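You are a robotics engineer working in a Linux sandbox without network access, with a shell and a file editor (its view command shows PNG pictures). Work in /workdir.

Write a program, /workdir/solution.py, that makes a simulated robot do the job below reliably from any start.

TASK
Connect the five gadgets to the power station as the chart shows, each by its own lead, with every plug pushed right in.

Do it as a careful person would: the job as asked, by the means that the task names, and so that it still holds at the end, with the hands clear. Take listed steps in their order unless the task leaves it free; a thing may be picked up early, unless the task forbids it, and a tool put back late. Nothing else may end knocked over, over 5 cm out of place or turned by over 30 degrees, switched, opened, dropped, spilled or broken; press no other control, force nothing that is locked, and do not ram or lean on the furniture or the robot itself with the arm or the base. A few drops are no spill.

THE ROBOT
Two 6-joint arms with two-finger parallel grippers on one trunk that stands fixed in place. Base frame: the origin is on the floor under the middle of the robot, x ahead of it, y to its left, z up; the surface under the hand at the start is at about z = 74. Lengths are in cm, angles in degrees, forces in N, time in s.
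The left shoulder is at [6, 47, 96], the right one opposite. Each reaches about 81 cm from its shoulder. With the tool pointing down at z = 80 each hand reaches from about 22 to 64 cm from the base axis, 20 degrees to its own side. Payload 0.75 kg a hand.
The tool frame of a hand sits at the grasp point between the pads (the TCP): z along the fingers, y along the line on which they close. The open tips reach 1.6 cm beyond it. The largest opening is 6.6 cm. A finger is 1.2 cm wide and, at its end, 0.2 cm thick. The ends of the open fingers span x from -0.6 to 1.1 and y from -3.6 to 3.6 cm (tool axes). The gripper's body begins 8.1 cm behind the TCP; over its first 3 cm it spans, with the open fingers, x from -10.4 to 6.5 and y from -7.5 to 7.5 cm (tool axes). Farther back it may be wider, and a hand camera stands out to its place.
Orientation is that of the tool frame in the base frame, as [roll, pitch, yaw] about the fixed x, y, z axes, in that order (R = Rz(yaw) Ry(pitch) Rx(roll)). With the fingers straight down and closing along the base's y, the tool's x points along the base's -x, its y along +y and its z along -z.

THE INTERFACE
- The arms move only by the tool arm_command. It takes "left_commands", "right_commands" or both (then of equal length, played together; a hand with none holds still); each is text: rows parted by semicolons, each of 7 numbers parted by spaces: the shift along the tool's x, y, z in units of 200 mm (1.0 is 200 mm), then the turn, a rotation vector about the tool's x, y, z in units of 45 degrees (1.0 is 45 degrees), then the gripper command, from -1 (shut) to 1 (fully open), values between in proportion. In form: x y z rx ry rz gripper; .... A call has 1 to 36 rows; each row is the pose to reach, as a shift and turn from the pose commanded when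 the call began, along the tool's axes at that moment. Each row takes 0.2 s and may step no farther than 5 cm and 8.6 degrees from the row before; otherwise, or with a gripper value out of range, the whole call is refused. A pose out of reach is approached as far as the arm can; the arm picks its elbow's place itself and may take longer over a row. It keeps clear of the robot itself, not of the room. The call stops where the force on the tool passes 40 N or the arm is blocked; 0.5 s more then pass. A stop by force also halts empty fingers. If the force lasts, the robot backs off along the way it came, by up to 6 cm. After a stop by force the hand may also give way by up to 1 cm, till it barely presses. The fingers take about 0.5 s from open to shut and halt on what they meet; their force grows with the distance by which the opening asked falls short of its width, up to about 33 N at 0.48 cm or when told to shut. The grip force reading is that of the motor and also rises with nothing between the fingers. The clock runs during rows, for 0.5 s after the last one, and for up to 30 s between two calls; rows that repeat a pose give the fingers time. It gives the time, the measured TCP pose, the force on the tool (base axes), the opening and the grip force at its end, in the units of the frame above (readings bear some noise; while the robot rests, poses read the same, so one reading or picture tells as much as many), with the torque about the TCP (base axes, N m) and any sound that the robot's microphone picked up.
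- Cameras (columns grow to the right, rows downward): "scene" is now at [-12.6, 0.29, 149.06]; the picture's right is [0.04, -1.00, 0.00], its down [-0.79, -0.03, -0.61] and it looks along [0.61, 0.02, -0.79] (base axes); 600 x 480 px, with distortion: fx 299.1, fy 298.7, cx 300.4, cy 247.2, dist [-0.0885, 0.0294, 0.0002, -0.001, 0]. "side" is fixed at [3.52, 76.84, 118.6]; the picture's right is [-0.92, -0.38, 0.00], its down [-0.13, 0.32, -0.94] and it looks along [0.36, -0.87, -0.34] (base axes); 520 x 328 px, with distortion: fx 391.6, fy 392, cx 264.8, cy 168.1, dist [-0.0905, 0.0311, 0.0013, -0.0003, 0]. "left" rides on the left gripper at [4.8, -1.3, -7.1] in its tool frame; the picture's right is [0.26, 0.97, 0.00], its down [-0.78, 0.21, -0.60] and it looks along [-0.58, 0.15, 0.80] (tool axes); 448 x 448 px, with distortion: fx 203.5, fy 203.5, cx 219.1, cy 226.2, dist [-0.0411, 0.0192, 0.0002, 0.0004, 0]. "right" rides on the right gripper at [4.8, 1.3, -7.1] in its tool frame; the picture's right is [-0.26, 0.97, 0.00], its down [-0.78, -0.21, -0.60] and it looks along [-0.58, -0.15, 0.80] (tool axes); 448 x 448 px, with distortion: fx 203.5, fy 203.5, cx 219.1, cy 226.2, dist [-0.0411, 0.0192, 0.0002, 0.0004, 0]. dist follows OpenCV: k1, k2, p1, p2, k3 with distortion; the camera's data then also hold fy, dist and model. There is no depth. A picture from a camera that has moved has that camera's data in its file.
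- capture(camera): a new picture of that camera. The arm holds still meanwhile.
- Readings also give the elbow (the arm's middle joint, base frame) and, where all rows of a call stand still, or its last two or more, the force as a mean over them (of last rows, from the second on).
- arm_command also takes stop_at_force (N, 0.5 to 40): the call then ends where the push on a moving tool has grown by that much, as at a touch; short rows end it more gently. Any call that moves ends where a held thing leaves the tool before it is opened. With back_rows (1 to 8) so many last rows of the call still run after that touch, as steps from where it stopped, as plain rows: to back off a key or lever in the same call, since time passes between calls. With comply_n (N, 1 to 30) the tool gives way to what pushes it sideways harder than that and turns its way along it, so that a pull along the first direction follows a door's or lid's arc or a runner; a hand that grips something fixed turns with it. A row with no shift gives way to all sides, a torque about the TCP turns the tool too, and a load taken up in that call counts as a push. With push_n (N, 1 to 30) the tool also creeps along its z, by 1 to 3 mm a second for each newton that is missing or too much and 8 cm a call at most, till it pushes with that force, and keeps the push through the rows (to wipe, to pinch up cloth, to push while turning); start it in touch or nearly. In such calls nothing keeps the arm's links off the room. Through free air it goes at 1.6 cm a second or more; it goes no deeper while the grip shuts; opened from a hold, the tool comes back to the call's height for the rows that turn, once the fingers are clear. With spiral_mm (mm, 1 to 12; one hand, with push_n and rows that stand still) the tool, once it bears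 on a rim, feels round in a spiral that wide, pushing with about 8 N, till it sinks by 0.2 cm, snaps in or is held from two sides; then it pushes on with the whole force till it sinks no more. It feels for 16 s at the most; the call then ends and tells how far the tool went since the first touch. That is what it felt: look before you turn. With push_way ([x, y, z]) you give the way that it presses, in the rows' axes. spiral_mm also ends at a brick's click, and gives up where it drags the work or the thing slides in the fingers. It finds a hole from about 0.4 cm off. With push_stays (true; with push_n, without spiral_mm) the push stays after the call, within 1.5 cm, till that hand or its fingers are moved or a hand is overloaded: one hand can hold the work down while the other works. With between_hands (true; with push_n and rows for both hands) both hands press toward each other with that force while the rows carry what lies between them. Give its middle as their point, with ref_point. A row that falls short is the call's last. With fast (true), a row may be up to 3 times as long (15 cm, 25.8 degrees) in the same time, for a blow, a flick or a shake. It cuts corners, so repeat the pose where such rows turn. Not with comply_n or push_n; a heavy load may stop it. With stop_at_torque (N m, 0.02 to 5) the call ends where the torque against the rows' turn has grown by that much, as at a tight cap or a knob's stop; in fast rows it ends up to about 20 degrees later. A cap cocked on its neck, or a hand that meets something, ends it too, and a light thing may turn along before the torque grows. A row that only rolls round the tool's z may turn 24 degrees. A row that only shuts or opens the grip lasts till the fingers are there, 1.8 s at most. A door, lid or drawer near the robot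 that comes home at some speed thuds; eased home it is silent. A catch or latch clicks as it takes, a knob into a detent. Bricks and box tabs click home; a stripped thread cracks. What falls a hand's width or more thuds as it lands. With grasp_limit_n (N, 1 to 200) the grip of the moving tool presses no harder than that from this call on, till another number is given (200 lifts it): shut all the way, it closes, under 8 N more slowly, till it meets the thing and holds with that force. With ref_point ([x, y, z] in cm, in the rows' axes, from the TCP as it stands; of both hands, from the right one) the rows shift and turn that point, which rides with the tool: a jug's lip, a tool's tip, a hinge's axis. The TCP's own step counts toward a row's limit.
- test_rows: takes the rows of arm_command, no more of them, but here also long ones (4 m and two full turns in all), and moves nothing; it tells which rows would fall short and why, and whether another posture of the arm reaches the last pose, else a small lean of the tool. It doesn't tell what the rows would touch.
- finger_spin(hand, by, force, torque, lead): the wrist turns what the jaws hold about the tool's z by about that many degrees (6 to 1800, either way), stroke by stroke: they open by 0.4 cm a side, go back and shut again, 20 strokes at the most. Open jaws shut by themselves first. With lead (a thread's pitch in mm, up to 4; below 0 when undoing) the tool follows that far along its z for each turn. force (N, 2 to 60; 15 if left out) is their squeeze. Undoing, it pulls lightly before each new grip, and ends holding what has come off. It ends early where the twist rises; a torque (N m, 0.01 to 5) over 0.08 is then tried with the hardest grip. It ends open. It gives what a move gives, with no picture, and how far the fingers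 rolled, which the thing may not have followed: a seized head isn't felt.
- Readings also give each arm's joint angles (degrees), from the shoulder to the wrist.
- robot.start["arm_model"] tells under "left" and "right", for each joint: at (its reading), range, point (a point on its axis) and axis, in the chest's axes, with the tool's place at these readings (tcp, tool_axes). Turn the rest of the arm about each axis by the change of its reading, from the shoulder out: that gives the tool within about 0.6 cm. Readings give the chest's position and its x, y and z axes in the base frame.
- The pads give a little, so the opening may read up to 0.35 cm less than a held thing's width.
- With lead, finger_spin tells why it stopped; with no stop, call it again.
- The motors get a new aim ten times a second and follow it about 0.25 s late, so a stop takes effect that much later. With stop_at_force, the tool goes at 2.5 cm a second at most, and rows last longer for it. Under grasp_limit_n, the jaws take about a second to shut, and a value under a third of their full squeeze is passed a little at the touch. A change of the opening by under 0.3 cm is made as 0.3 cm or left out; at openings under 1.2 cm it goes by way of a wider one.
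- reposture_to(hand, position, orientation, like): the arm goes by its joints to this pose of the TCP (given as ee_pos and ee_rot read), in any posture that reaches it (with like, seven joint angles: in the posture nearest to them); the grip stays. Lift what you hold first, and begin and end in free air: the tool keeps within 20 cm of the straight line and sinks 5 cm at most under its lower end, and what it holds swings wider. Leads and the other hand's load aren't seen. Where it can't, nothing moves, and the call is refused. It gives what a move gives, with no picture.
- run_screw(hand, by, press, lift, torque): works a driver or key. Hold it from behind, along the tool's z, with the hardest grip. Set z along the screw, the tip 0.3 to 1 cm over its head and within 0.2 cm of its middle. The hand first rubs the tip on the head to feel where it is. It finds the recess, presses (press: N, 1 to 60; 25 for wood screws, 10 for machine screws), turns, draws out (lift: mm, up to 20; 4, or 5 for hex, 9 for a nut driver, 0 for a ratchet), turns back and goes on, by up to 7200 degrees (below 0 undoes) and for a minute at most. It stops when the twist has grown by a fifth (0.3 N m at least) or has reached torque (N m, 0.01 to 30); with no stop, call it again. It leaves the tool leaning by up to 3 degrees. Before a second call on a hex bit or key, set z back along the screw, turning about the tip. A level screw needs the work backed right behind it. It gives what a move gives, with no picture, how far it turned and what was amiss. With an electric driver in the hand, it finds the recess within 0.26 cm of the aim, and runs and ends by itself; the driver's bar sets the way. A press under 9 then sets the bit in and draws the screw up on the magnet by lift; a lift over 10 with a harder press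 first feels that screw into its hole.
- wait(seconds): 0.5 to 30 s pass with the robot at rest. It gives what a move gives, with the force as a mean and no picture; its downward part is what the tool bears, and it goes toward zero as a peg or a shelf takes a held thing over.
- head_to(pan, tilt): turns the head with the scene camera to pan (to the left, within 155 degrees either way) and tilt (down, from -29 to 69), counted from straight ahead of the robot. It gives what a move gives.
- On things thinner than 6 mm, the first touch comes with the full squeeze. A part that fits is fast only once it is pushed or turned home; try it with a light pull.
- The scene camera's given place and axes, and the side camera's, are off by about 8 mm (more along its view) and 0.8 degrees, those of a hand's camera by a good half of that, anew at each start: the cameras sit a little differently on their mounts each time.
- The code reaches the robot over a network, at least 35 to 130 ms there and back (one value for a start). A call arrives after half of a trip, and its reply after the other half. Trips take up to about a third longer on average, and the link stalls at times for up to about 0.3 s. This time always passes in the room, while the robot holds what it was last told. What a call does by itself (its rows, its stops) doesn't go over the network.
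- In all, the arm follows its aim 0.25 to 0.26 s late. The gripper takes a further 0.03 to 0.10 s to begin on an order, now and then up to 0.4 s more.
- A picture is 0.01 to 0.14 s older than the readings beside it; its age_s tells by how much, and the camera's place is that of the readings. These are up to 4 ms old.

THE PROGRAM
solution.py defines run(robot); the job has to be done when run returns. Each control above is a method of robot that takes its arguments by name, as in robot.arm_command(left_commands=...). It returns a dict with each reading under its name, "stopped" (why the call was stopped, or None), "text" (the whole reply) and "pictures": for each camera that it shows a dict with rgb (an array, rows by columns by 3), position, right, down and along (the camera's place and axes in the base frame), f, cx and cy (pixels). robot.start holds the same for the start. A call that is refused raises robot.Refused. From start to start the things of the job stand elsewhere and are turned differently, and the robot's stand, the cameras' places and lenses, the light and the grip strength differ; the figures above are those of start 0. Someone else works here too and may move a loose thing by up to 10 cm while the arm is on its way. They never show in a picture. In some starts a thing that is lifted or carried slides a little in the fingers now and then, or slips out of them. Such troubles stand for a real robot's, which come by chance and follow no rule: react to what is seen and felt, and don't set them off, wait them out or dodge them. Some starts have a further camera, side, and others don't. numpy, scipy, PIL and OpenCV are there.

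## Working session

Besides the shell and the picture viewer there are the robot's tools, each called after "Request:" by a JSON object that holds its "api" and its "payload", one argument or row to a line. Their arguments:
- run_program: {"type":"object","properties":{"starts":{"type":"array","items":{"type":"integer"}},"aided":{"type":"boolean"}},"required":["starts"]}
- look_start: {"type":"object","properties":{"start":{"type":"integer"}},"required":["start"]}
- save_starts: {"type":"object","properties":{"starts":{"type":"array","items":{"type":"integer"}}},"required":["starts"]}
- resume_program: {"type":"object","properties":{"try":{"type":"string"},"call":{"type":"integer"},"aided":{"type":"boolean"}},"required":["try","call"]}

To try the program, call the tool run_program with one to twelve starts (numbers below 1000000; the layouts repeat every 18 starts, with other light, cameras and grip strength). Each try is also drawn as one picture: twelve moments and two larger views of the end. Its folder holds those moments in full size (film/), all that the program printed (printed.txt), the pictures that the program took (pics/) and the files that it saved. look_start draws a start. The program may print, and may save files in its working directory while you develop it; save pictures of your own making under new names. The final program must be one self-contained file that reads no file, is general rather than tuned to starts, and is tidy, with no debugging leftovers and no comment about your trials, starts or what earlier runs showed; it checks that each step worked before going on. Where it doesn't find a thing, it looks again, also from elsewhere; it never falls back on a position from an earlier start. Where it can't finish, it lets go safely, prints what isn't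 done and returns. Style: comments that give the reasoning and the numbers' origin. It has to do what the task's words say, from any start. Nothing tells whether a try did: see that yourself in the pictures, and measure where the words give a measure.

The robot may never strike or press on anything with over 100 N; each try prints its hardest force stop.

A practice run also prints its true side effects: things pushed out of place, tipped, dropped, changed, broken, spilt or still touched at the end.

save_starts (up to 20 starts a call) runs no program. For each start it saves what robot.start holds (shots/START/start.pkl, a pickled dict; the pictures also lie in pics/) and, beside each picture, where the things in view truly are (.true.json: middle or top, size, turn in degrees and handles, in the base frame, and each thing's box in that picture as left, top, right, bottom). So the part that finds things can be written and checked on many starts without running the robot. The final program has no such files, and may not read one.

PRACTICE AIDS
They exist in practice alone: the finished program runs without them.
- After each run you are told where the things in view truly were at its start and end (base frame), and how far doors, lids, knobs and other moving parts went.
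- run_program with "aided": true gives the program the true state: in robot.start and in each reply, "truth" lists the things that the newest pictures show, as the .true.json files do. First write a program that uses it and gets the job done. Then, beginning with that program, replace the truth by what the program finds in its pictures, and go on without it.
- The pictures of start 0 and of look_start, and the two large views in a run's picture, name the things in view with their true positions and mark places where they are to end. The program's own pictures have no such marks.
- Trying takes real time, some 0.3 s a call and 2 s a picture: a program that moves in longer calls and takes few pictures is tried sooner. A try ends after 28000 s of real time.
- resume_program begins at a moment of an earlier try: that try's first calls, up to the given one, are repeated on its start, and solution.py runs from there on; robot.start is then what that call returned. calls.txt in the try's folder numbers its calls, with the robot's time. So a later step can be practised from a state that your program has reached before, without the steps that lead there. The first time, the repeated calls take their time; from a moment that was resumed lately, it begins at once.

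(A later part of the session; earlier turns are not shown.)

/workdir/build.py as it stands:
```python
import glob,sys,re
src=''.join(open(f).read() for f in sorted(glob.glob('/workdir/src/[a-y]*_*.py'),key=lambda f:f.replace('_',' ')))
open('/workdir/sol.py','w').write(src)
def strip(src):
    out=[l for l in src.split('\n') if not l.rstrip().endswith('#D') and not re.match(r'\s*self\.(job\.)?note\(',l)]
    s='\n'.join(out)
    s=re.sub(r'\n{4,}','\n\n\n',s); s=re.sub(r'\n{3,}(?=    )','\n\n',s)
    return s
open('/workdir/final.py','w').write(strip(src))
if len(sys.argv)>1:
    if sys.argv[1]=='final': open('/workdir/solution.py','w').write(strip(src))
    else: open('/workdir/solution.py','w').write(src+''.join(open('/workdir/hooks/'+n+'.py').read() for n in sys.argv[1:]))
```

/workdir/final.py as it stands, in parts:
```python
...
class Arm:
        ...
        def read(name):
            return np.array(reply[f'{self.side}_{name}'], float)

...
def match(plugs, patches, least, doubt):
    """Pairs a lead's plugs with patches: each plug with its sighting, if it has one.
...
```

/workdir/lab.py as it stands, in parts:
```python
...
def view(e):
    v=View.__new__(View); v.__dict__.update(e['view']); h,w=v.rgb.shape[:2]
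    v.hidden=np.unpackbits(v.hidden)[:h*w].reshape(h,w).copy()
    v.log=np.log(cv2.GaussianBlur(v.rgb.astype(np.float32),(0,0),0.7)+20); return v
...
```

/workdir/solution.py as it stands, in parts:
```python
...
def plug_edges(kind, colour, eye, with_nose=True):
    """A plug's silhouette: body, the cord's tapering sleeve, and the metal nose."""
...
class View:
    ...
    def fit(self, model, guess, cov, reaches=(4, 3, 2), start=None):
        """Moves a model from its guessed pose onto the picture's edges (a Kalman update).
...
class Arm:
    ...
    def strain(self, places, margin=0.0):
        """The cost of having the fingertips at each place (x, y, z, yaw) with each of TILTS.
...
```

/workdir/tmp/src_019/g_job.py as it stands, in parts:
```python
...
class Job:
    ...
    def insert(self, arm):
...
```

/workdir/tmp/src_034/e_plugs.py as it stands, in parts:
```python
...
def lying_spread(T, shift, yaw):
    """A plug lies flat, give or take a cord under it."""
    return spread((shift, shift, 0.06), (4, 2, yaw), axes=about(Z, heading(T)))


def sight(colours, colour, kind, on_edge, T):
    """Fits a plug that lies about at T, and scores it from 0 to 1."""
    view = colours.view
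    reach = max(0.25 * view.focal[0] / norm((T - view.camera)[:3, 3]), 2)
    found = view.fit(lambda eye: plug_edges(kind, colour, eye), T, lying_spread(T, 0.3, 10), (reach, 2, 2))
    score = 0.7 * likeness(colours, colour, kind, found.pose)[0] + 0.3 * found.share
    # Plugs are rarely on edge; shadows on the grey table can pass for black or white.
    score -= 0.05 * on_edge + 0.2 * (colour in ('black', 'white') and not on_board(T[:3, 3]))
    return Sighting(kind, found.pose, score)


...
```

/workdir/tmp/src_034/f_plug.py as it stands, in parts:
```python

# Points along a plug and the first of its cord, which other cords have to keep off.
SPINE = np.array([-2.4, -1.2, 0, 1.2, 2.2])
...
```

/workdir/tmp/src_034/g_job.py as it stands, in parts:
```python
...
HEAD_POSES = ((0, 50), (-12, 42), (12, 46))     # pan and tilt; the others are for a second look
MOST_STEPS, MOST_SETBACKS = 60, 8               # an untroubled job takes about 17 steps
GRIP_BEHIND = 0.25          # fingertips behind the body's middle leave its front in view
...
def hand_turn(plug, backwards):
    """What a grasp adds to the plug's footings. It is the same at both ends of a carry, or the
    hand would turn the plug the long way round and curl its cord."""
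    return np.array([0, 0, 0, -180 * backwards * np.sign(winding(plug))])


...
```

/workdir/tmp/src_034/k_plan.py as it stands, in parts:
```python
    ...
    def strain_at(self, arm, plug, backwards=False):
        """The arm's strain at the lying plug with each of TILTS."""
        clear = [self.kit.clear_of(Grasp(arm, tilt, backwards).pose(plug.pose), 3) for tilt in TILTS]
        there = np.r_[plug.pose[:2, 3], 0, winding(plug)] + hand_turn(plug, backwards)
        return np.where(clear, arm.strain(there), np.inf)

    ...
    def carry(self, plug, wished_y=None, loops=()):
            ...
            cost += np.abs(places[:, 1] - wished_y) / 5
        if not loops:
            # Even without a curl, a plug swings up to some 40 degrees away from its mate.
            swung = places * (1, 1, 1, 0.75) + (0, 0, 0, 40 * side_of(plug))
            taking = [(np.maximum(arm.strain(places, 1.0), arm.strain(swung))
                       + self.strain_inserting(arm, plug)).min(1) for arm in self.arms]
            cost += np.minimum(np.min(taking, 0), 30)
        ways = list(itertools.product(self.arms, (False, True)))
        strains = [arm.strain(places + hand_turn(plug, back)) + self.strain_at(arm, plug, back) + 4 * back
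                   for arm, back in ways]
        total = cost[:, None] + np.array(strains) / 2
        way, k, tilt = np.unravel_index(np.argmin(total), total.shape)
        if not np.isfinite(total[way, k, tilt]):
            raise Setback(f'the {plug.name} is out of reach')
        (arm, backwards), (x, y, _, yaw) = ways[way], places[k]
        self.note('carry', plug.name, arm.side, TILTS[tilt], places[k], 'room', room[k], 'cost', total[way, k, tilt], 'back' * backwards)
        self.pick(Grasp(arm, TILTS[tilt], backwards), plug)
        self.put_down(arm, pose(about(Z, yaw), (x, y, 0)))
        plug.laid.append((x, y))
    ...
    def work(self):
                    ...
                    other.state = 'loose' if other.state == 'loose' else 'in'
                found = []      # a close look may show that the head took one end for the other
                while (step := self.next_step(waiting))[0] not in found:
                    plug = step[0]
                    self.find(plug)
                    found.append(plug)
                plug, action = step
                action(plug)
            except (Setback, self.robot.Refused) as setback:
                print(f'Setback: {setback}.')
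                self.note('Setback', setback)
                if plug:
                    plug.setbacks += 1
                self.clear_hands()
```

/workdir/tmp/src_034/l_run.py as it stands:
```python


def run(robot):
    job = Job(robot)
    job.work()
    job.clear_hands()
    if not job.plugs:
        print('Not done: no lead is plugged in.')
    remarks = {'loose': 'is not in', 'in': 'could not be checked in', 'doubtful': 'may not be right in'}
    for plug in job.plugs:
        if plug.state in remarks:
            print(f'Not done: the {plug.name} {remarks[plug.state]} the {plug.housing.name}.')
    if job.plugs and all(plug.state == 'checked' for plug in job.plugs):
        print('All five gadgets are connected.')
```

```bash
cd /workdir && python3 build.py && cat src/c_view.py && python3 - <<'E'
import re
s=open('final.py').read().split('\n')
print(len(s))
for i,l in enumerate(s,1):
    if len(l)>104: print('LONG',i,len(l),l[:60])
    if l.startswith(('def ','class ')) and not (s[i-2]=='' and s[i-3]=='' and s[i-4]!=''): print('GAP',i,l)
    if l.startswith('    def ') and not (s[i-2]=='' and s[i-3]!='') and not s[i-2].startswith(('class','def','    @','    """')): print('GAPm',i,l)
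    if re.match(r'\s*# --',l): print(i,repr(s[i-3][:20]),repr(s[i-2][:20]),l[:90],repr(s[i][:20]))
E
python3 -m pyflakes final.py 2>&1 | head; python3 -m pycodestyle --max-line-length=105 final.py 2>&1 | head
```

```text
# ------------------------------------------------------------------ pictures

def sample(image, uv):
    """The image's values at any array of pixel places."""
    uv = np.asarray(uv, np.float32)
    count = uv.size // 2
    table = np.zeros((-(-count // 1024) * 1024, 2), np.float32)
    table[:count] = uv.reshape(-1, 2)
    out = cv2.remap(image, table.reshape(-1, 1024, 2), None, cv2.INTER_LINEAR,
                    borderMode=cv2.BORDER_REPLICATE)
    return out.reshape((-1,) + image.shape[2:])[:count].reshape(uv.shape[:-1] + image.shape[2:])


def camera_pose(picture):
    axes = np.array([picture['right'], picture['down'], picture['along']]).T
    return pose(squared_up(axes), picture['position'])


class Fit:
    """A pose found in a picture, its covariance, and how many edge samples agree with it."""

    def __init__(self, found, cov, agreeing, visible):
        self.pose, self.cov, self.agreeing, self.visible = found, cov, agreeing, visible
        self.share = agreeing / max(visible, 1)


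class View:
    """A picture, its camera's pose, and a mask of what the hand hides in it."""

    def __init__(self, picture):
        self.rgb = np.asarray(picture['rgb'])[:, :, :3]
        self.focal = np.array([picture['f'], picture.get('fy', picture['f'])])
        self.centre = np.array([picture['cx'], picture['cy']])
        self.distortion = np.array(picture.get('dist', np.zeros(5)), float)
        self.given = self.camera = camera_pose(picture)
        # The offset of 20 grey levels keeps the grain of dark parts from making edges.
        self.log = np.log(cv2.GaussianBlur(self.rgb.astype(np.float32), (0, 0), 0.7) + 20)
        self.hidden = np.zeros(self.rgb.shape[:2], np.uint8)

    def project(self, points, limit=9.0):
        """Pixel places of points in the camera's frame."""
        xy = np.clip(points[..., :2] / np.maximum(points[..., 2:], 0.5), -30, 30)
        x, y = xy[..., 0], xy[..., 1]
        k1, k2, p1, p2, k3 = self.distortion
        r2 = np.minimum(x * x + y * y, limit)
        scale = 1 + r2 * (k1 + r2 * (k2 + r2 * k3))
        return np.stack([x * scale + 2 * p1 * x * y + p2 * (r2 + 2 * x * x),
                         y * scale + p1 * (r2 + 2 * y * y) + 2 * p2 * x * y],
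                        -1) * self.focal + self.centre

    def pixels(self, points):
        return self.project(apply(inv(self.camera), points))

    def shows(self, uv):
        inside = np.all((uv > 3) & (uv < np.array(self.hidden.shape[::-1]) - 4), -1)
        return inside & (sample(self.hidden, uv) == 0)

    def hide(self, hull, margin, hidden=1):
        """Masks or unmasks a convex thing, given by its corners in the camera's frame."""
        share = np.linspace(0, 1, 4)[:, None, None, None]
        points = (hull[:, None] + (hull[None] - hull[:, None]) * share).reshape(-1, 3)
        corners = cv2.convexHull(np.round(self.project(points, 1.2)).astype(np.int32))
        cv2.fillConvexPoly(self.hidden, corners, hidden)
        cv2.polylines(self.hidden, [corners], True, hidden, 2 * margin + 1)

    def lay_out(self, model, T):
        """The model's edges at pose T, with their pixel places and inward normals."""
        relative = inv(self.camera) @ T
        edges = model(inv(relative)[:3, 3])
        seen = placed(edges, relative)
        uv = self.project(seen[:, :3])
        along = unit(self.project(seen[:, :3] + 0.02 * seen[:, 3:6]) - uv)
        normal = np.c_[-along[:, 1], along[:, 0]]
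        inward = self.project(seen[:, :3] + 0.02 * seen[:, 6:9]) - uv
        normal *= np.sign(np.sum(normal * inward, 1))[:, None]
        ahead = seen[:, 2] > 2
        return edges[ahead], uv[ahead], normal[ahead]

    def nearest_steps(self, uv, normal, contrast, reach):
        """Offset and height of the best step within reach pixels along each normal."""
        offset = np.arange(-reach - 1.5, reach + 1.6, 0.5)
        strip = sample(self.log, uv[:, None] + offset[None, :, None] * normal[:, None])
        profile = np.einsum('nkc,nc->nk', strip, contrast)
        rise, offset = profile[:, 4:] - profile[:, :-4], offset[2:-2]
        k = 1 + np.argmax((rise * (1 - 0.4 * (offset / reach) ** 2))[:, 1:-1], 1)
        i = np.arange(len(k))
        k = (k + (rise[i, k + 1] > rise[i, k]) * (k < len(offset) - 2)
             - (rise[i, k - 1] > rise[i, k]) * (k > 1))
        a, b, c = rise[i, k - 1], rise[i, k], rise[i, k + 1]
        peak = (b >= a) & (b >= c)
        return offset[k] + 0.25 * (a - c) / np.minimum(a - 2 * b + c, -1e-6) * peak, b * peak

    def fit(self, model, guess, cov, reaches=(4, 3, 2), start=None):
        """Moves a model from its guessed pose onto the picture's edges (a Kalman update).

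        Edges are good to about 0.3 pixels, but neighbours err alike, so each counts as 0.7.
        """
        prior = information = np.linalg.inv(cov)
        step = np.zeros(6) if start is None else step_to(guess, start)
        for reach in reaches:
            edges, uv, normal = self.lay_out(model, moved(guess, step))
            visible = self.shows(uv) if len(uv) else np.zeros(0, bool)
            if visible.sum() < 4:
                return Fit(guess, cov, 0, 0)
            offset, height = self.nearest_steps(uv, normal, edges[:, 9:], reach)
            use = visible & (height > 0.06)
            points, normal = edges[use, :3], normal[use]
            found = uv[use] + offset[use, None] * normal

            def misses(s):
                return np.sum((self.pixels(apply(moved(guess, s), points)) - found) * normal, 1)

            for _ in range(3):
                miss = misses(step)
                J = np.array([(misses(step + 1e-4 * d) - miss) / 1e-4 for d in np.eye(6)]).T
                weight = (np.minimum(height[use] / 0.2, 1) / 0.7) ** 2 / (1 + (4 * miss / reach) ** 2)
                information = prior + J.T @ (J * weight[:, None])
                step = step - np.linalg.solve(information, J.T @ (weight * miss) + prior @ step)
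        agreeing = int(np.sum(np.abs(misses(step)) < 0.8))
        return Fit(moved(guess, step), np.linalg.inv(information), agreeing, int(visible.sum()))

    def search(self, model, guess, cov, tries=4000, keep=4, reaches=(8, 6, 4, 3, 2)):
        """Like fit, for a guess that may be far off: it starts from the best of many poses."""
        edges, uv, normal = self.lay_out(model, guess)
        if len(edges) < 4:
            return Fit(guess, cov, 0, 0)
        steps = np.random.default_rng(0).multivariate_normal(np.zeros(6), cov, tries)
        smooth, scores = cv2.GaussianBlur(self.log, (0, 0), 1.5), []
        arms = edges[:, :3] @ guess[:3, :3].T
        for part in np.array_split(steps, max(tries // 500, 1)):
            points = arms @ turn(part[:, 3:]).transpose(0, 2, 1) + part[:, None, :3]
            uv = self.pixels(points + guess[:3, 3])
            rise = np.sum((sample(smooth, uv + 3 * normal) - sample(smooth, uv - 3 * normal))
                          * edges[:, 9:], -1)
            scores.append(np.sum(np.clip(rise, -0.1, 0.3) * self.shows(uv), 1))
        best = steps[np.argsort(-np.concatenate(scores))[:keep]]
        fits = [self.fit(model, guess, cov, reaches, moved(guess, s)) for s in best]
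        return max(fits, key=lambda f: f.agreeing)


1909
23 '' '' # ------------------------------------------------------------------ geometry ''
GAP 25 def unit(v):
101 '' '' # ---------------------------------------------------------------- the things '# All sizes were mea'
318 '' '' # ------------------------------------------------------------------ pictures ''
GAP 320 def sample(image, uv):
458 '' '' # ------------------------------------------------------------------ the arms ''
503 '        self.gap = f' ''     # -- kinematics, in the base frame ''
548 '        return np.r_' ''     # -- poses in the board's frame ''
586 '        return np.wh' ''     # -- moving ''
689 '                self' ''     # -- seeing ''
742 '' '' # ------------------------------------------------------------- finding plugs ''
LONG 851 107     found = view.fit(lambda eye: plug_edges(kind, colour, ey
1096 '' '' # ----------------------------------------------------------------- the chart ''
1148 '    return list(zip(' '' # ------------------------------------------------------------------- the job ''
1203 '        return View(' ''     # -- finding the board and calibrating the arms on it ''
1313 '                plug' ''     # -- finding plugs ''
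1382 '        raise Setbac' ''     # -- taking and leaving a plug ''
1546 '        arm.rise()' ''     # -- plugging in ''
1731 '        self.release' ''     # -- choosing arms, places and the order ''
LONG 1782 106         strains = [arm.strain(places + hand_turn(plug, back)
python3.13: No module named pyflakes
python3.13: No module named pycodestyle
```

```bash
cd /workdir && cat > tmp/e3.py <<'E'
import sys; sys.path.insert(0,'tmp'); from ed import sub
sub('e_plugs.py','''    found = view.fit(lambda eye: plug_edges(kind, colour, eye), T, lying_spread(T, 0.3, 10), (reach, 2, 2))
''','''    found = view.fit(lambda eye: plug_edges(kind, colour, eye), T, lying_spread(T, 0.3, 10),
                     (reach, 2, 2))
''')
sub('k_plan.py','''        strains = [arm.strain(places + hand_turn(plug, back)) + self.strain_at(arm, plug, back) + 4 * back
                   for arm, back in ways]
''','''        strains = [arm.strain(places + hand_turn(plug, back)) + self.strain_at(arm, plug, back)
                   + 4 * back for arm, back in ways]
''')
sub('f_plug.py','# Points along a plug and the first','''
# ----------------------------------------------------------- plugs and cords

# Points along a plug and the first''')
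sub('g_job.py','# an untroubled job takes about 17 steps','# ten plugs, some of them carried first, and retries')
sub('k_plan.py','''            except (Setback, self.robot.Refused) as setback:
                print''','''            except (Setback, self.robot.Refused, ValueError) as setback:    # a fit without data
                print''')
s=open('src/f2_chart.py').read().rstrip('\n')+'\n\n\n'; open('src/f2_chart.py','w').write(s)
s=open('src/l_run.py').read().rstrip('\n')+'\n'; open('src/l_run.py','w').write(s)
E
python3 tmp/e3.py; python3 build.py final; grep -n -B4 -A3 "plugs and cords\|- the job" solution.py; grep -n "note\|checkpoint\|#D" solution.py; tail -c 300 solution.py; python3 -c "
import ast,sys; ast.parse(open('/workdir/solution.py').read())"; python3 tmp/names.py solution.py; mkdir -p tmp/src_043 && cp src/*.py tmp/src_043/
```

```text
930-    room = cv2.distanceTransform((~busy).astype(np.uint8), cv2.DIST_L2, 5) / per_cm
931-    return lambda points: sample(room, (points[..., ::-1] + BOARD_HALF[::-1]) * per_cm)
932-
933-
934:# ----------------------------------------------------------- plugs and cords
935-
936-# Points along a plug and the first of its cord, which other cords have to keep off.
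937-SPINE = np.array([-2.4, -1.2, 0, 1.2, 2.2])
--
1149-    leads, gadgets = names(LEAD_INKS, BAR, [-BAR_BELOW]), names(GADGET_INKS, GADGET_BOX, (0.8, -0.8))
1150-    return list(zip(leads, gadgets)) if leads and gadgets else None
1151-
1152-
1153:# ------------------------------------------------------------------- the job
1154-
1155-HEAD_POSES = ((0, 50), (-12, 42), (12, 46))     # pan and tilt; the others are for a second look
1156-MOST_STEPS, MOST_SETBACKS = 60, 8               # ten plugs, some of them carried first, and retries
may not be right in'}
    for plug in job.plugs:
        if plug.state in remarks:
            print(f'Not done: the {plug.name} {remarks[plug.state]} the {plug.housing.name}.')
    if job.plugs and all(plug.state == 'checked' for plug in job.plugs):
        print('All five gadgets are connected.')
unused local first in corner_arcs
unused local dy in edges
unused local side in plug_edges
unused local view in spot_plugs
unused local loop in outside
unused local cleared in lead_order
unused local paper in names
unused local z in names
unused local swung in carry
unused globals {'run'}
attrs never read set()
self.* never set set()
long lines []
```

Request:
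{"api": "run_program", "payload": {
  "starts": [7203,7204,7207,7208,7210,7213,7216,7217,7202,7212,7205,7215]
}}

```text
start 7203: the program ran to its end; ended at 1655 s after 1156 calls; force stops 8, the hardest at 40 N; side effects: none; picture: runs/043_start7203/film.png
truly, at the start (base frame, cm): red charging lead middle [32.2, -10.5, 75.1]; red wide plug middle [43.6, -7.6, 75.3], turned -90.0 degrees; red small plug middle [43.6, -13.4, 75.5], turned -90.0 degrees; yellow charging lead middle [32.2, 30.0, 75.1]; yellow wide plug middle [43.6, 32.9, 75.3], turned -90.0 degrees; yellow small plug middle [43.5, 27.1, 75.3], turned -90.0 degrees; black charging lead middle [32.2, 16.5, 75.1]; black wide plug middle [43.6, 19.4, 75.3], turned -90.0 degrees; black small plug middle [43.6, 13.6, 75.5], turned -90.0 degrees; white charging lead middle [32.2, -24.0, 75.1]; white wide plug middle [43.6, -21.1, 75.3], turned -90.0 degrees; white small plug middle [43.5, -26.9, 75.3], turned -90.0 degrees; purple charging lead middle [32.2, 3.0, 75.1]; purple wide plug middle [43.6, 5.9, 75.3], turned -90.0 degrees; purple small plug middle [43.5, 0.1, 75.3], turned -90.0 degrees; charging board middle [42.7, 3.0, 76.0], turned -90.0 degrees
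truly, at the end (base frame, cm): red charging lead middle [42.6, 0.4, 76.2]; red wide plug middle [49.7, 13.4, 78.1], turned -88.0 degrees; red small plug middle [54.7, -10.0, 77.1], turned -92.0 degrees; yellow charging lead middle [45.2, 22.3, 76.4]; yellow wide plug middle [49.7, 9.7, 78.1], turned -91.0 degrees; yellow small plug middle [55.1, 33.3, 77.1], turned -88.0 degrees; black charging lead middle [42.5, -7.4, 76.3]; black wide plug middle [49.7, 5.8, 78.1], turned -89.0 degrees; black small plug middle [53.9, -19.4, 77.1], turned -93.0 degrees; white charging lead middle [45.0, 13.8, 77.5]; white wide plug middle [49.7, 2.0, 78.1], turned -90.0 degrees; white small plug middle [56.1, 23.0, 77.1], turned -89.0 degrees; purple charging lead middle [41.4, -15.1, 75.9]; purple wide plug middle [49.6, -1.7, 78.0], turned -91.0 degrees; purple small plug middle [50.5, -29.1, 77.1], turned -90.0 degrees; travel speaker middle [59.3, 33.4, 78.6], turned -89.0 degrees
Setback: the white wide plug seems to have slid in the fingers.
Setback: the white wide plug seems to have slid in the fingers.
Setback: the white wide plug did not go into its socket.
Setback: the white wide plug seems to have slid in the fingers.
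Setback: the white small plug did not go into its socket.
All five gadgets are connected.

start 7204: the program ran to its end; ended at 1038 s after 682 calls; force stops 4, the hardest at 40 N; side effects: none; picture: runs/043_start7204/film.png
truly, at the start (base frame, cm): red charging lead middle [32.2, -15.5, 75.1]; red wide plug middle [43.6, -12.6, 75.3], turned -90.0 degrees; red small plug middle [43.6, -18.4, 75.5], turned -90.0 degrees; yellow charging lead middle [32.2, 25.0, 75.1]; yellow wide plug middle [43.6, 27.9, 75.3], turned -90.0 degrees; yellow small plug middle [43.5, 22.1, 75.3], turned -90.0 degrees; black charging lead middle [32.2, 11.5, 75.1]; black wide plug middle [43.6, 14.4, 75.3], turned -90.0 degrees; black small plug middle [43.6, 8.6, 75.5], turned -90.0 degrees; white charging lead middle [32.2, -29.0, 75.1]; white wide plug middle [43.6, -26.1, 75.3], turned -90.0 degrees; white small plug middle [43.5, -31.9, 75.3], turned -90.0 degrees; purple charging lead middle [32.2, -2.0, 75.1]; purple wide plug middle [43.6, 0.9, 75.3], turned -90.0 degrees; purple small plug middle [43.5, -4.9, 75.3], turned -90.0 degrees; mini fan middle [58.6, -15.0, 80.0], turned -90.0 degrees
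truly, at the end (base frame, cm): red charging lead middle [42.4, -4.4, 76.2]; red wide plug middle [49.5, 8.6, 78.1], turned -89.0 degrees; red small plug middle [54.5, -15.0, 77.1], turned -91.0 degrees; yellow charging lead middle [45.0, 17.5, 76.4]; yellow wide plug middle [49.4, 4.9, 78.1], turned -92.0 degrees; yellow small plug middle [54.9, 28.5, 77.1], turned -89.0 degrees; black charging lead middle [42.5, -12.5, 76.4]; black wide plug middle [49.5, 1.0, 78.1], turned -90.0 degrees; black small plug middle [53.9, -24.5, 77.1], turned -91.0 degrees; white charging lead middle [45.5, 10.6, 77.7]; white wide plug middle [49.5, -2.8, 78.1], turned -91.0 degrees; white small plug middle [55.8, 18.0, 77.1], turned -89.0 degrees; purple charging lead middle [41.2, -20.1, 75.9]; purple wide plug middle [49.5, -6.7, 78.1], turned -89.0 degrees; purple small plug middle [50.4, -34.1, 77.1], turned -90.0 degrees; battery pack middle [56.8, -34.0, 76.9], turned -90.0 degrees
All five gadgets are connected.

start 7207: the program ran to its end; ended at 1053 s after 699 calls; force stops 1, the hardest at 40 N; side effects: none; picture: runs/043_start7207/film.png
truly, at the start (base frame, cm): red charging lead middle [27.9, -9.9, 75.1]; red wide plug middle [39.3, -7.0, 75.3], turned -90.0 degrees; red small plug middle [39.3, -12.8, 75.5], turned -90.0 degrees; yellow charging lead middle [28.2, 30.6, 75.1]; yellow wide plug middle [39.6, 33.5, 75.3], turned -90.0 degrees; yellow small plug middle [39.4, 27.7, 75.3], turned -90.0 degrees; black charging lead middle [28.1, 17.1, 75.1]; black wide plug middle [39.5, 20.0, 75.3], turned -90.0 degrees; black small plug middle [39.5, 14.2, 75.5], turned -90.0 degrees; white charging lead middle [27.8, -23.4, 75.1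]; white wide plug middle [39.2, -20.5, 75.3], turned -90.0 degrees; white small plug middle [39.1, -26.3, 75.3], turned -90.0 degrees; purple charging lead middle [28.0, 3.6, 75.1]; purple wide plug middle [39.4, 6.5, 75.3], turned -90.0 degrees; purple small plug middle [39.2, 0.7, 75.3], turned -90.0 degrees; charging board middle [38.5, 3.6, 76.0], turned -90.0 degrees
truly, at the end (base frame, cm): red charging lead middle [38.2, 1.3, 76.0]; red wide plug middle [45.4, 14.1, 78.1], turned -89.0 degrees; red small plug middle [50.2, -9.4, 77.1], turned -91.0 degrees; yellow charging lead middle [40.9, 23.0, 76.4]; yellow wide plug middle [45.3, 10.4, 78.1], turned -91.0 degrees; yellow small plug middle [50.8, 34.0, 77.1], turned -89.0 degrees; black charging lead middle [38.2, -6.9, 76.1]; black wide plug middle [45.3, 6.5, 78.1], turned -89.0 degrees; black small plug middle [49.6, -19.0, 77.1], turned -91.0 degrees; white charging lead middle [39.7, 15.0, 77.7]; white wide plug middle [45.3, 2.8, 78.1], turned -92.0 degrees; white small plug middle [51.8, 23.5, 77.1], turned -90.0 degrees; purple charging lead middle [37.0, -15.0, 76.1]; purple wide plug middle [45.3, -1.1, 78.1], turned -90.0 degrees; purple small plug middle [46.0, -28.5, 77.1], turned -90.0 degrees; travel speaker middle [55.0, 34.0, 78.6], turned -90.0 degrees
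All five gadgets are connected.

start 7208: the program ran to its end; ended at 1446 s after 935 calls; force stops 3, the hardest at 40 N; side effects: none; picture: runs/043_start7208/film.png
truly, at the start (base frame, cm): red charging lead middle [28.2, -14.5, 75.1]; red wide plug middle [39.6, -11.7, 75.3], turned -90.0 degrees; red small plug middle [39.6, -17.5, 75.5], turned -91.0 degrees; yellow charging lead middle [28.5, 26.0, 75.1]; yellow wide plug middle [40.0, 28.8, 75.3], turned -90.0 degrees; yellow small plug middle [39.8, 23.0, 75.3], turned -91.0 degrees; black charging lead middle [28.4, 12.5, 75.1]; black wide plug middle [39.8, 15.3, 75.3], turned -90.0 degrees; black small plug middle [39.8, 9.5, 75.5], turned -91.0 degrees; white charging lead middle [28.0, -28.0, 75.1]; white wide plug middle [39.5, -25.2, 75.3], turned -90.0 degrees; white small plug middle [39.3, -31.0, 75.3], turned -91.0 degrees; purple charging lead middle [28.3, -1.0, 75.1]; purple wide plug middle [39.7, 1.8, 75.3], turned -90.0 degrees; purple small plug middle [39.5, -4.0, 75.3], turned -91.0 degrees; night light middle [54.2, -23.7, 79.5], turned -91.0 degrees
truly, at the end (base frame, cm): red charging lead middle [38.5, -3.4, 76.0]; red wide plug middle [45.7, 9.4, 78.1], turned -90.0 degrees; red small plug middle [50.5, -14.2, 77.1], turned -92.0 degrees; yellow charging lead middle [41.3, 18.3, 76.4]; yellow wide plug middle [45.7, 5.6, 78.1], turned -92.0 degrees; yellow small plug middle [51.2, 29.2, 77.1], turned -89.0 degrees; black charging lead middle [38.5, -11.7, 76.1]; black wide plug middle [45.6, 1.8, 78.1], turned -89.0 degrees; black small plug middle [49.8, -23.6, 77.1], turned -92.0 degrees; white charging lead middle [31.2, -5.0, 75.7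]; white wide plug middle [45.6, -1.9, 78.1], turned -93.0 degrees; white small plug middle [28.2, -20.5, 75.3], turned -179.0 degrees; purple charging lead middle [37.1, -19.5, 76.1]; purple wide plug middle [45.6, -5.8, 78.1], turned -90.0 degrees; purple small plug middle [46.2, -33.2, 77.0], turned -90.0 degrees; battery pack middle [52.6, -33.2, 76.9], turned -90.0 degrees
Setback: the fingers missed the white small plug.
Setback: the fingers missed the white small plug.
Setback: the fingers missed the white small plug.
Setback: the fingers missed the white small plug.
Setback: the fingers missed the white small plug.
Setback: the fingers missed the white small plug.
Setback: the fingers missed the white small plug.
Setback: the fingers missed the white small plug.
Setback: a cord lay against the purple small plug.
Setback: a cord lay against the purple small plug.
Setback: a cord lay against the purple small plug.
Not done: the white small plug is not in the clock.

start 7210: the program ran to its end; ended at 1278 s after 846 calls; force stops 1, the hardest at 40 N; side effects: none; picture: runs/043_start7210/film.png
truly, at the start (base frame, cm): red charging lead middle [28.5, -14.0, 75.1]; red wide plug middle [39.9, -10.9, 75.3], turned -89.0 degrees; red small plug middle [40.0, -16.7, 75.5], turned -89.0 degrees; yellow charging lead middle [27.9, 26.5, 75.1]; yellow wide plug middle [39.2, 29.6, 75.3], turned -89.0 degrees; yellow small plug middle [39.2, 23.8, 75.3], turned -89.0 degrees; black charging lead middle [28.1, 13.0, 75.1]; black wide plug middle [39.4, 16.1, 75.3], turned -89.0 degrees; black small plug middle [39.6, 10.3, 75.5], turned -89.0 degrees; white charging lead middle [28.8, -27.5, 75.1]; white wide plug middle [40.1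, -24.4, 75.3], turned -89.0 degrees; white small plug middle [40.1, -30.2, 75.3], turned -89.0 degrees; purple charging lead middle [28.3, -0.5, 75.1]; purple wide plug middle [39.7, 2.6, 75.3], turned -89.0 degrees; purple small plug middle [39.6, -3.2, 75.3], turned -89.0 degrees; charging board middle [38.8, -0.3, 76.0], turned -89.0 degrees
truly, at the end (base frame, cm): red charging lead middle [38.6, -2.7, 76.0]; red wide plug middle [45.5, 10.4, 78.1], turned -89.0 degrees; red small plug middle [50.6, -13.3, 77.1], turned -88.0 degrees; yellow charging lead middle [40.9, 19.0, 76.4]; yellow wide plug middle [45.6, 6.6, 78.1], turned -89.0 degrees; yellow small plug middle [50.5, 30.3, 77.1], turned -88.0 degrees; black charging lead middle [38.8, -10.8, 76.1]; black wide plug middle [45.6, 2.7, 78.1], turned -88.0 degrees; black small plug middle [50.4, -22.6, 77.1], turned -91.0 degrees; white charging lead middle [39.7, 11.3, 77.6]; white wide plug middle [45.7, -1.1, 78.1], turned -90.0 degrees; white small plug middle [51.7, 19.9, 77.1], turned -88.0 degrees; purple charging lead middle [37.6, -18.7, 76.2]; purple wide plug middle [45.7, -4.9, 78.1], turned -89.0 degrees; purple small plug middle [47.1, -32.2, 77.1], turned -89.0 degrees; battery pack middle [53.5, -32.1, 76.9], turned -89.0 degrees
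Setback: the white small plug lay on edge.
Setback: the left hand met something on the board.
All five gadgets are connected.

start 7213: the program ran to its end; ended at 1750 s after 1089 calls; force stops 8, the hardest at 40 N; side effects: none; picture: runs/043_start7213/film.png
truly, at the start (base frame, cm): red charging lead middle [32.2, -10.5, 75.1]; red wide plug middle [43.6, -7.6, 75.3], turned -90.0 degrees; red small plug middle [43.6, -13.4, 75.5], turned -90.0 degrees; yellow charging lead middle [32.2, 30.0, 75.1]; yellow wide plug middle [43.6, 32.9, 75.3], turned -90.0 degrees; yellow small plug middle [43.5, 27.1, 75.3], turned -90.0 degrees; black charging lead middle [32.2, 16.5, 75.1]; black wide plug middle [43.6, 19.4, 75.3], turned -90.0 degrees; black small plug middle [43.6, 13.6, 75.5], turned -90.0 degrees; white charging lead middle [32.2, -24.0, 75.1]; white wide plug middle [43.6, -21.1, 75.3], turned -90.0 degrees; white small plug middle [43.5, -26.9, 75.3], turned -90.0 degrees; purple charging lead middle [32.2, 3.0, 75.1]; purple wide plug middle [43.6, 5.9, 75.3], turned -90.0 degrees; purple small plug middle [43.5, 0.1, 75.3], turned -90.0 degrees; charging board middle [42.7, 3.0, 76.0], turned -90.0 degrees
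truly, at the end (base frame, cm): red charging lead middle [43.3, -1.3, 76.3]; red wide plug middle [49.4, 13.5, 78.1], turned -89.0 degrees; red small plug middle [54.4, -10.1, 77.1], turned -89.0 degrees; yellow charging lead middle [43.8, 22.6, 76.6]; yellow wide plug middle [49.4, 9.8, 78.1], turned -92.0 degrees; yellow small plug middle [54.9, 33.4, 77.1], turned -88.0 degrees; black charging lead middle [42.6, -8.0, 76.1]; black wide plug middle [49.4, 5.9, 78.1], turned -88.0 degrees; black small plug middle [53.9, -19.4, 77.1], turned -92.0 degrees; white charging lead middle [39.2, 4.1, 76.9]; white wide plug middle [49.4, 2.2, 78.1], turned -94.0 degrees; white small plug middle [42.5, 19.2, 77.1], turned -38.0 degrees; purple charging lead middle [42.4, -13.1, 76.5]; purple wide plug middle [49.5, -1.7, 78.1], turned -90.0 degrees; purple small plug middle [50.4, -29.1, 77.1], turned -91.0 degrees; alarm clock middle [44.8, 22.1, 78.8], turned -39.0 degrees
Setback: a cord lay against the white small plug.
Setback: the white small plug seems to have slid in the fingers.
Setback: the fingers close on more than the purple small plug.
Setback: the fingers close on more than the purple small plug.
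Setback: the purple small plug no longer lies as it did.
Setback: the fingers close on more than the purple small plug.
Setback: the clock is not where it was.
Setback: the clock is not where it was.
Setback: the clock is not where it was.
Setback: the clock is not where it was.
Setback: the clock is not where it was.
Setback: the clock is not where it was.
Setback: the clock is not where it was.
Setback: the clock is not where it was.
Setback: the clock is not where it was.
Setback: the clock is not where it was.
Setback: the clock is not where it was.
Setback: the clock is not where it was.
Setback: the clock is not where it was.
Setback: the clock is not where it was.
Setback: the clock is not where it was.
Setback: the clock is not where it was.
Setback: the clock is not where it was.
Setback: the clock is not where it was.
Setback: the clock is not where it was.
Setback: the clock is not where it was.
Setback: the clock is not where it was.
Setback: the clock is not where it was.
Setback: the clock is not where it was.
Setback: the clock is not where it was.
Setback: the clock is not where it was.
Setback: the clock is not where it was.
Setback: the clock is not where it was.
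Setback: the clock is not where it was.
Setback: the clock is not where it was.
Setback: the clock is not where it was.
Setback: the clock is not where it was.
Setback: the clock is not where it was.
Setback: the clock is not where it was.
Setback: the clock is not where it was.
Setback: the clock is not where it was.
Setback: the clock is not where it was.
Not done: the white small plug could not be checked in the clock.
Not done: the purple wide plug could not be checked in the station.
Not done: the purple small plug could not be checked in the battery.

start 7216: the program ran to its end; ended at 1216 s after 793 calls; force stops 7, the hardest at 40 N; side effects: none; picture: runs/043_start7216/film.png
truly, at the start (base frame, cm): red charging lead middle [33.0, -14.2, 75.1]; red wide plug middle [44.4, -11.1, 75.3], turned -89.0 degrees; red small plug middle [44.5, -16.9, 75.5], turned -89.0 degrees; yellow charging lead middle [32.4, 26.3, 75.1]; yellow wide plug middle [43.7, 29.4, 75.3], turned -89.0 degrees; yellow small plug middle [43.7, 23.6, 75.3], turned -89.0 degrees; black charging lead middle [32.6, 12.8, 75.1]; black wide plug middle [43.9, 15.9, 75.3], turned -89.0 degrees; black small plug middle [44.1, 10.1, 75.5], turned -89.0 degrees; white charging lead middle [33.2, -27.7, 75.1]; white wide plug middle [44.6, -24.6, 75.3], turned -89.0 degrees; white small plug middle [44.6, -30.4, 75.3], turned -89.0 degrees; purple charging lead middle [32.8, -0.7, 75.1]; purple wide plug middle [44.2, 2.4, 75.3], turned -89.0 degrees; purple small plug middle [44.1, -3.4, 75.3], turned -89.0 degrees; charging board middle [43.3, -0.5, 76.0], turned -89.0 degrees
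truly, at the end (base frame, cm): red charging lead middle [42.9, -2.9, 76.2]; red wide plug middle [49.9, 10.2, 78.0], turned -87.0 degrees; red small plug middle [55.0, -13.3, 77.1], turned -91.0 degrees; yellow charging lead middle [45.2, 19.0, 76.4]; yellow wide plug middle [50.0, 6.5, 78.1], turned -92.0 degrees; yellow small plug middle [55.0, 30.1, 77.1], turned -88.0 degrees; black charging lead middle [43.2, -11.0, 76.4]; black wide plug middle [50.1, 2.6, 78.1], turned -89.0 degrees; black small plug middle [54.9, -22.8, 77.1], turned -90.0 degrees; white charging lead middle [45.0, 10.7, 77.6]; white wide plug middle [50.1, -1.1, 78.1], turned -93.0 degrees; white small plug middle [56.2, 19.6, 77.1], turned -88.0 degrees; purple charging lead middle [42.2, -18.6, 75.9]; purple wide plug middle [50.2, -5.0, 78.1], turned -89.0 degrees; purple small plug middle [51.5, -32.5, 77.1], turned -89.0 degrees; battery pack middle [57.9, -32.3, 76.9], turned -89.0 degrees
Setback: a cord lay against the white small plug.
Setback: a cord lay against the white small plug.
All five gadgets are connected.

start 7217: the program ran to its end; ended at 1052 s after 719 calls; force stops 2, the hardest at 40 N; side effects: none; picture: runs/043_start7217/film.png
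truly, at the start (base frame, cm): red charging lead middle [32.2, -15.5, 75.1]; red wide plug middle [43.6, -12.6, 75.3], turned -90.0 degrees; red small plug middle [43.6, -18.4, 75.5], turned -90.0 degrees; yellow charging lead middle [32.2, 25.0, 75.1]; yellow wide plug middle [43.6, 27.9, 75.3], turned -90.0 degrees; yellow small plug middle [43.5, 22.1, 75.3], turned -90.0 degrees; black charging lead middle [32.2, 11.5, 75.1]; black wide plug middle [43.6, 14.4, 75.3], turned -90.0 degrees; black small plug middle [43.6, 8.6, 75.5], turned -90.0 degrees; white charging lead middle [32.2, -29.0, 75.1]; white wide plug middle [43.6, -26.1, 75.3], turned -90.0 degrees; white small plug middle [43.5, -31.9, 75.3], turned -90.0 degrees; purple charging lead middle [32.2, -2.0, 75.1]; purple wide plug middle [43.6, 0.9, 75.3], turned -90.0 degrees; purple small plug middle [43.5, -4.9, 75.3], turned -90.0 degrees; charging board middle [42.7, -2.0, 76.0], turned -90.0 degrees
truly, at the end (base frame, cm): red charging lead middle [42.3, -4.6, 76.3]; red wide plug middle [49.3, 8.4, 78.1], turned -88.0 degrees; red small plug middle [54.5, -15.0, 77.1], turned -91.0 degrees; yellow charging lead middle [45.1, 17.3, 76.4]; yellow wide plug middle [49.4, 4.7, 78.1], turned -90.0 degrees; yellow small plug middle [54.9, 28.5, 77.1], turned -89.0 degrees; black charging lead middle [42.3, -12.8, 76.4]; black wide plug middle [49.4, 0.7, 78.1], turned -86.0 degrees; black small plug middle [53.9, -24.5, 77.1], turned -91.0 degrees; white charging lead middle [45.5, 10.6, 77.6]; white wide plug middle [49.4, -2.9, 78.1], turned -92.0 degrees; white small plug middle [55.9, 18.0, 77.1], turned -89.0 degrees; purple charging lead middle [41.2, -20.1, 75.9]; purple wide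 plug middle [49.5, -6.8, 78.1], turned -89.0 degrees; purple small plug middle [50.4, -34.0, 77.1], turned -90.0 degrees; battery pack middle [56.8, -34.0, 76.9], turned -90.0 degrees
All five gadgets are connected.

start 7202: the program ran to its end; ended at 1104 s after 710 calls; force stops 1, the hardest at 40 N; side effects: none; picture: runs/043_start7202/film.png
truly, at the start (base frame, cm): red charging lead middle [27.2, -20.5, 75.1]; red wide plug middle [38.6, -17.6, 75.3], turned -90.0 degrees; red small plug middle [38.6, -23.4, 75.5], turned -90.0 degrees; yellow charging lead middle [27.2, 20.0, 75.1]; yellow wide plug middle [38.6, 22.9, 75.3], turned -90.0 degrees; yellow small plug middle [38.5, 17.1, 75.3], turned -90.0 degrees; black charging lead middle [27.2, 6.5, 75.1]; black wide plug middle [38.6, 9.4, 75.3], turned -90.0 degrees; black small plug middle [38.6, 3.6, 75.5], turned -90.0 degrees; white charging lead middle [27.2, -34.0, 75.1]; white wide plug middle [38.6, -31.1, 75.3], turned -90.0 degrees; white small plug middle [38.5, -36.9, 75.3], turned -90.0 degrees; purple charging lead middle [27.2, -7.0, 75.1]; purple wide plug middle [38.6, -4.1, 75.3], turned -90.0 degrees; purple small plug middle [38.5, -9.9, 75.3], turned -90.0 degrees; power station middle [51.1, -4.0, 79.1], turned -90.0 degrees
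truly, at the end (base frame, cm): red charging lead middle [37.5, -9.2, 76.0]; red wide plug middle [44.5, 3.6, 78.1], turned -90.0 degrees; red small plug middle [49.5, -20.0, 77.1], turned -91.0 degrees; yellow charging lead middle [40.0, 12.4, 76.4]; yellow wide plug middle [44.5, -0.2, 78.1], turned -91.0 degrees; yellow small plug middle [49.9, 23.5, 77.1], turned -89.0 degrees; black charging lead middle [37.4, -17.6, 76.1]; black wide plug middle [44.5, -4.1, 78.1], turned -87.0 degrees; black small plug middle [48.9, -29.5, 77.1], turned -91.0 degrees; white charging lead middle [39.0, 4.4, 77.8]; white wide plug middle [44.5, -7.7, 78.1], turned -93.0 degrees; white small plug middle [50.9, 12.9, 77.1], turned -90.0 degrees; purple charging lead middle [36.3, -25.8, 76.1]; purple wide plug middle [44.4, -11.7, 78.1], turned -87.0 degrees; purple small plug middle [45.4, -39.0, 77.0], turned -90.0 degrees; battery pack middle [51.8, -39.0, 76.9], turned -90.0 degrees
All five gadgets are connected.

start 7212: the program ran to its end; ended at 1065 s after 700 calls; force stops 3, the hardest at 40 N; side effects: none; picture: runs/043_start7212/film.png
truly, at the start (base frame, cm): red charging lead middle [33.8, -21.1, 75.1]; red wide plug middle [45.2, -18.0, 75.3], turned -89.0 degrees; red small plug middle [45.3, -23.8, 75.5], turned -89.0 degrees; yellow charging lead middle [33.0, 19.3, 75.1]; yellow wide plug middle [44.3, 22.5, 75.3], turned -89.0 degrees; yellow small plug middle [44.3, 16.7, 75.3], turned -89.0 degrees; black charging lead middle [33.3, 5.9, 75.1]; black wide plug middle [44.6, 9.0, 75.3], turned -89.0 degrees; black small plug middle [44.7, 3.2, 75.5], turned -89.0 degrees; white charging lead middle [34.1, -34.6,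 75.1]; white wide plug middle [45.4, -31.5, 75.3], turned -89.0 degrees; white small plug middle [45.4, -37.3, 75.3], turned -89.0 degrees; purple charging lead middle [33.5, -7.6, 75.1]; purple wide plug middle [44.9, -4.5, 75.3], turned -89.0 degrees; purple small plug middle [44.9, -10.3, 75.3], turned -89.0 degrees; night light middle [60.1, -29.6, 79.5], turned -89.0 degrees
truly, at the end (base frame, cm): red charging lead middle [43.9, -10.1, 76.2]; red wide plug middle [50.6, 3.3, 78.1], turned -85.0 degrees; red small plug middle [56.1, -20.1, 77.1], turned -90.0 degrees; yellow charging lead middle [46.2, 12.1, 76.4]; yellow wide plug middle [50.7, -0.4, 78.1], turned -90.0 degrees; yellow small plug middle [55.6, 23.3, 77.1], turned -88.0 degrees; black charging lead middle [44.0, -18.0, 76.4]; black wide plug middle [50.8, -4.3, 78.1], turned -87.0 degrees; black small plug middle [55.7, -29.6, 77.1], turned -90.0 degrees; white charging lead middle [46.7, 5.5, 77.4]; white wide plug middle [50.9, -8.0, 78.1], turned -89.0 degrees; white small plug middle [56.7, 12.9, 77.1], turned -87.0 degrees; purple charging lead middle [43.0, -25.5, 76.0]; purple wide plug middle [51.0, -11.8, 78.1], turned -89.0 degrees; purple small plug middle [52.4, -39.2, 77.1], turned -89.0 degrees; battery pack middle [58.8, -39.1, 76.9], turned -89.0 degrees
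Setback: a cord lay against the black small plug.
All five gadgets are connected.

start 7205: the program ran to its end; ended at 1048 s after 709 calls; force stops 2, the hardest at 40 N; side effects: none; picture: runs/043_start7205/film.png
truly, at the start (base frame, cm): red charging lead middle [33.4, -18.8, 75.1]; red wide plug middle [44.8, -16.1, 75.3], turned -91.0 degrees; red small plug middle [44.8, -21.9, 75.5], turned -91.0 degrees; yellow charging lead middle [33.9, 21.7, 75.1]; yellow wide plug middle [45.3, 24.4, 75.3], turned -91.0 degrees; yellow small plug middle [45.1, 18.6, 75.3], turned -91.0 degrees; black charging lead middle [33.7, 8.2, 75.1]; black wide plug middle [45.2, 10.9, 75.3], turned -91.0 degrees; black small plug middle [45.1, 5.1, 75.5], turned -91.0 degrees; white charging lead middle [33.2, -32.3, 75.1]; white wide plug middle [44.6, -29.6, 75.3], turned -91.0 degrees; white small plug middle [44.4, -35.4, 75.3], turned -91.0 degrees; purple charging lead middle [33.5, -5.3, 75.1]; purple wide plug middle [45.0, -2.6, 75.3], turned -91.0 degrees; purple small plug middle [44.8, -8.4, 75.3], turned -91.0 degrees; charging board middle [44.1, -5.5, 76.0], turned -91.0 degrees
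truly, at the end (base frame, cm): red charging lead middle [43.8, -7.9, 76.3]; red wide plug middle [51.0, 5.0, 78.1], turned -90.0 degrees; red small plug middle [55.7, -18.6, 77.1], turned -92.0 degrees; yellow charging lead middle [46.7, 13.9, 76.4]; yellow wide plug middle [51.0, 1.2, 78.1], turned -91.0 degrees; yellow small plug middle [56.6, 24.9, 77.1], turned -90.0 degrees; black charging lead middle [43.7, -16.0, 76.4]; black wide plug middle [50.9, -2.7, 78.1], turned -90.0 degrees; black small plug middle [55.0, -28.1, 77.1], turned -92.0 degrees; white charging lead middle [46.9, 6.9, 77.6]; white wide plug middle [50.8, -6.4, 78.1], turned -91.0 degrees; white small plug middle [57.3, 14.3, 77.1], turned -90.0 degrees; purple charging lead middle [42.3, -23.6, 76.0]; purple wide plug middle [50.8, -10.3, 78.1], turned -91.0 degrees; purple small plug middle [51.3, -37.6, 77.1], turned -91.0 degrees; battery pack middle [57.7, -37.6, 76.9], turned -91.0 degrees
All five gadgets are connected.

start 7215: the program ran to its end; ended at 1010 s after 693 calls; force stops 0; side effects: none; picture: runs/043_start7215/film.png
truly, at the start (base frame, cm): red charging lead middle [32.2, -20.5, 75.1]; red wide plug middle [43.6, -17.6, 75.3], turned -90.0 degrees; red small plug middle [43.6, -23.4, 75.5], turned -90.0 degrees; yellow charging lead middle [32.2, 20.0, 75.1]; yellow wide plug middle [43.6, 22.9, 75.3], turned -90.0 degrees; yellow small plug middle [43.5, 17.1, 75.3], turned -90.0 degrees; black charging lead middle [32.2, 6.5, 75.1]; black wide plug middle [43.6, 9.4, 75.3], turned -90.0 degrees; black small plug middle [43.6, 3.6, 75.5], turned -90.0 degrees; white charging lead middle [32.2, -34.0, 75.1]; white wide plug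 middle [43.6, -31.1, 75.3], turned -90.0 degrees; white small plug middle [43.5, -36.9, 75.3], turned -90.0 degrees; purple charging lead middle [32.2, -7.0, 75.1]; purple wide plug middle [43.6, -4.1, 75.3], turned -90.0 degrees; purple small plug middle [43.5, -9.9, 75.3], turned -90.0 degrees; charging board middle [42.7, -7.0, 76.0], turned -90.0 degrees
truly, at the end (base frame, cm): red charging lead middle [42.5, -9.5, 76.3]; red wide plug middle [49.5, 3.5, 78.1], turned -90.0 degrees; red small plug middle [54.5, -20.0, 77.1], turned -91.0 degrees; yellow charging lead middle [45.1, 12.3, 76.4]; yellow wide plug middle [49.5, -0.3, 78.1], turned -90.0 degrees; yellow small plug middle [54.9, 23.4, 77.1], turned -89.0 degrees; black charging lead middle [42.4, -17.6, 76.4]; black wide plug middle [49.5, -4.2, 78.1], turned -88.0 degrees; black small plug middle [53.9, -29.4, 77.1], turned -91.0 degrees; white charging lead middle [45.5, 5.7, 77.6]; white wide plug middle [49.5, -7.8, 78.1], turned -92.0 degrees; white small plug middle [55.9, 13.1, 77.1], turned -89.0 degrees; purple charging lead middle [41.2, -25.1, 75.9]; purple wide plug middle [49.5, -11.7, 78.1], turned -90.0 degrees; purple small plug middle [50.4, -39.0, 77.1], turned -90.0 degrees; battery pack middle [56.8, -39.0, 76.9], turned -90.0 degrees
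All five gadgets are connected.
```

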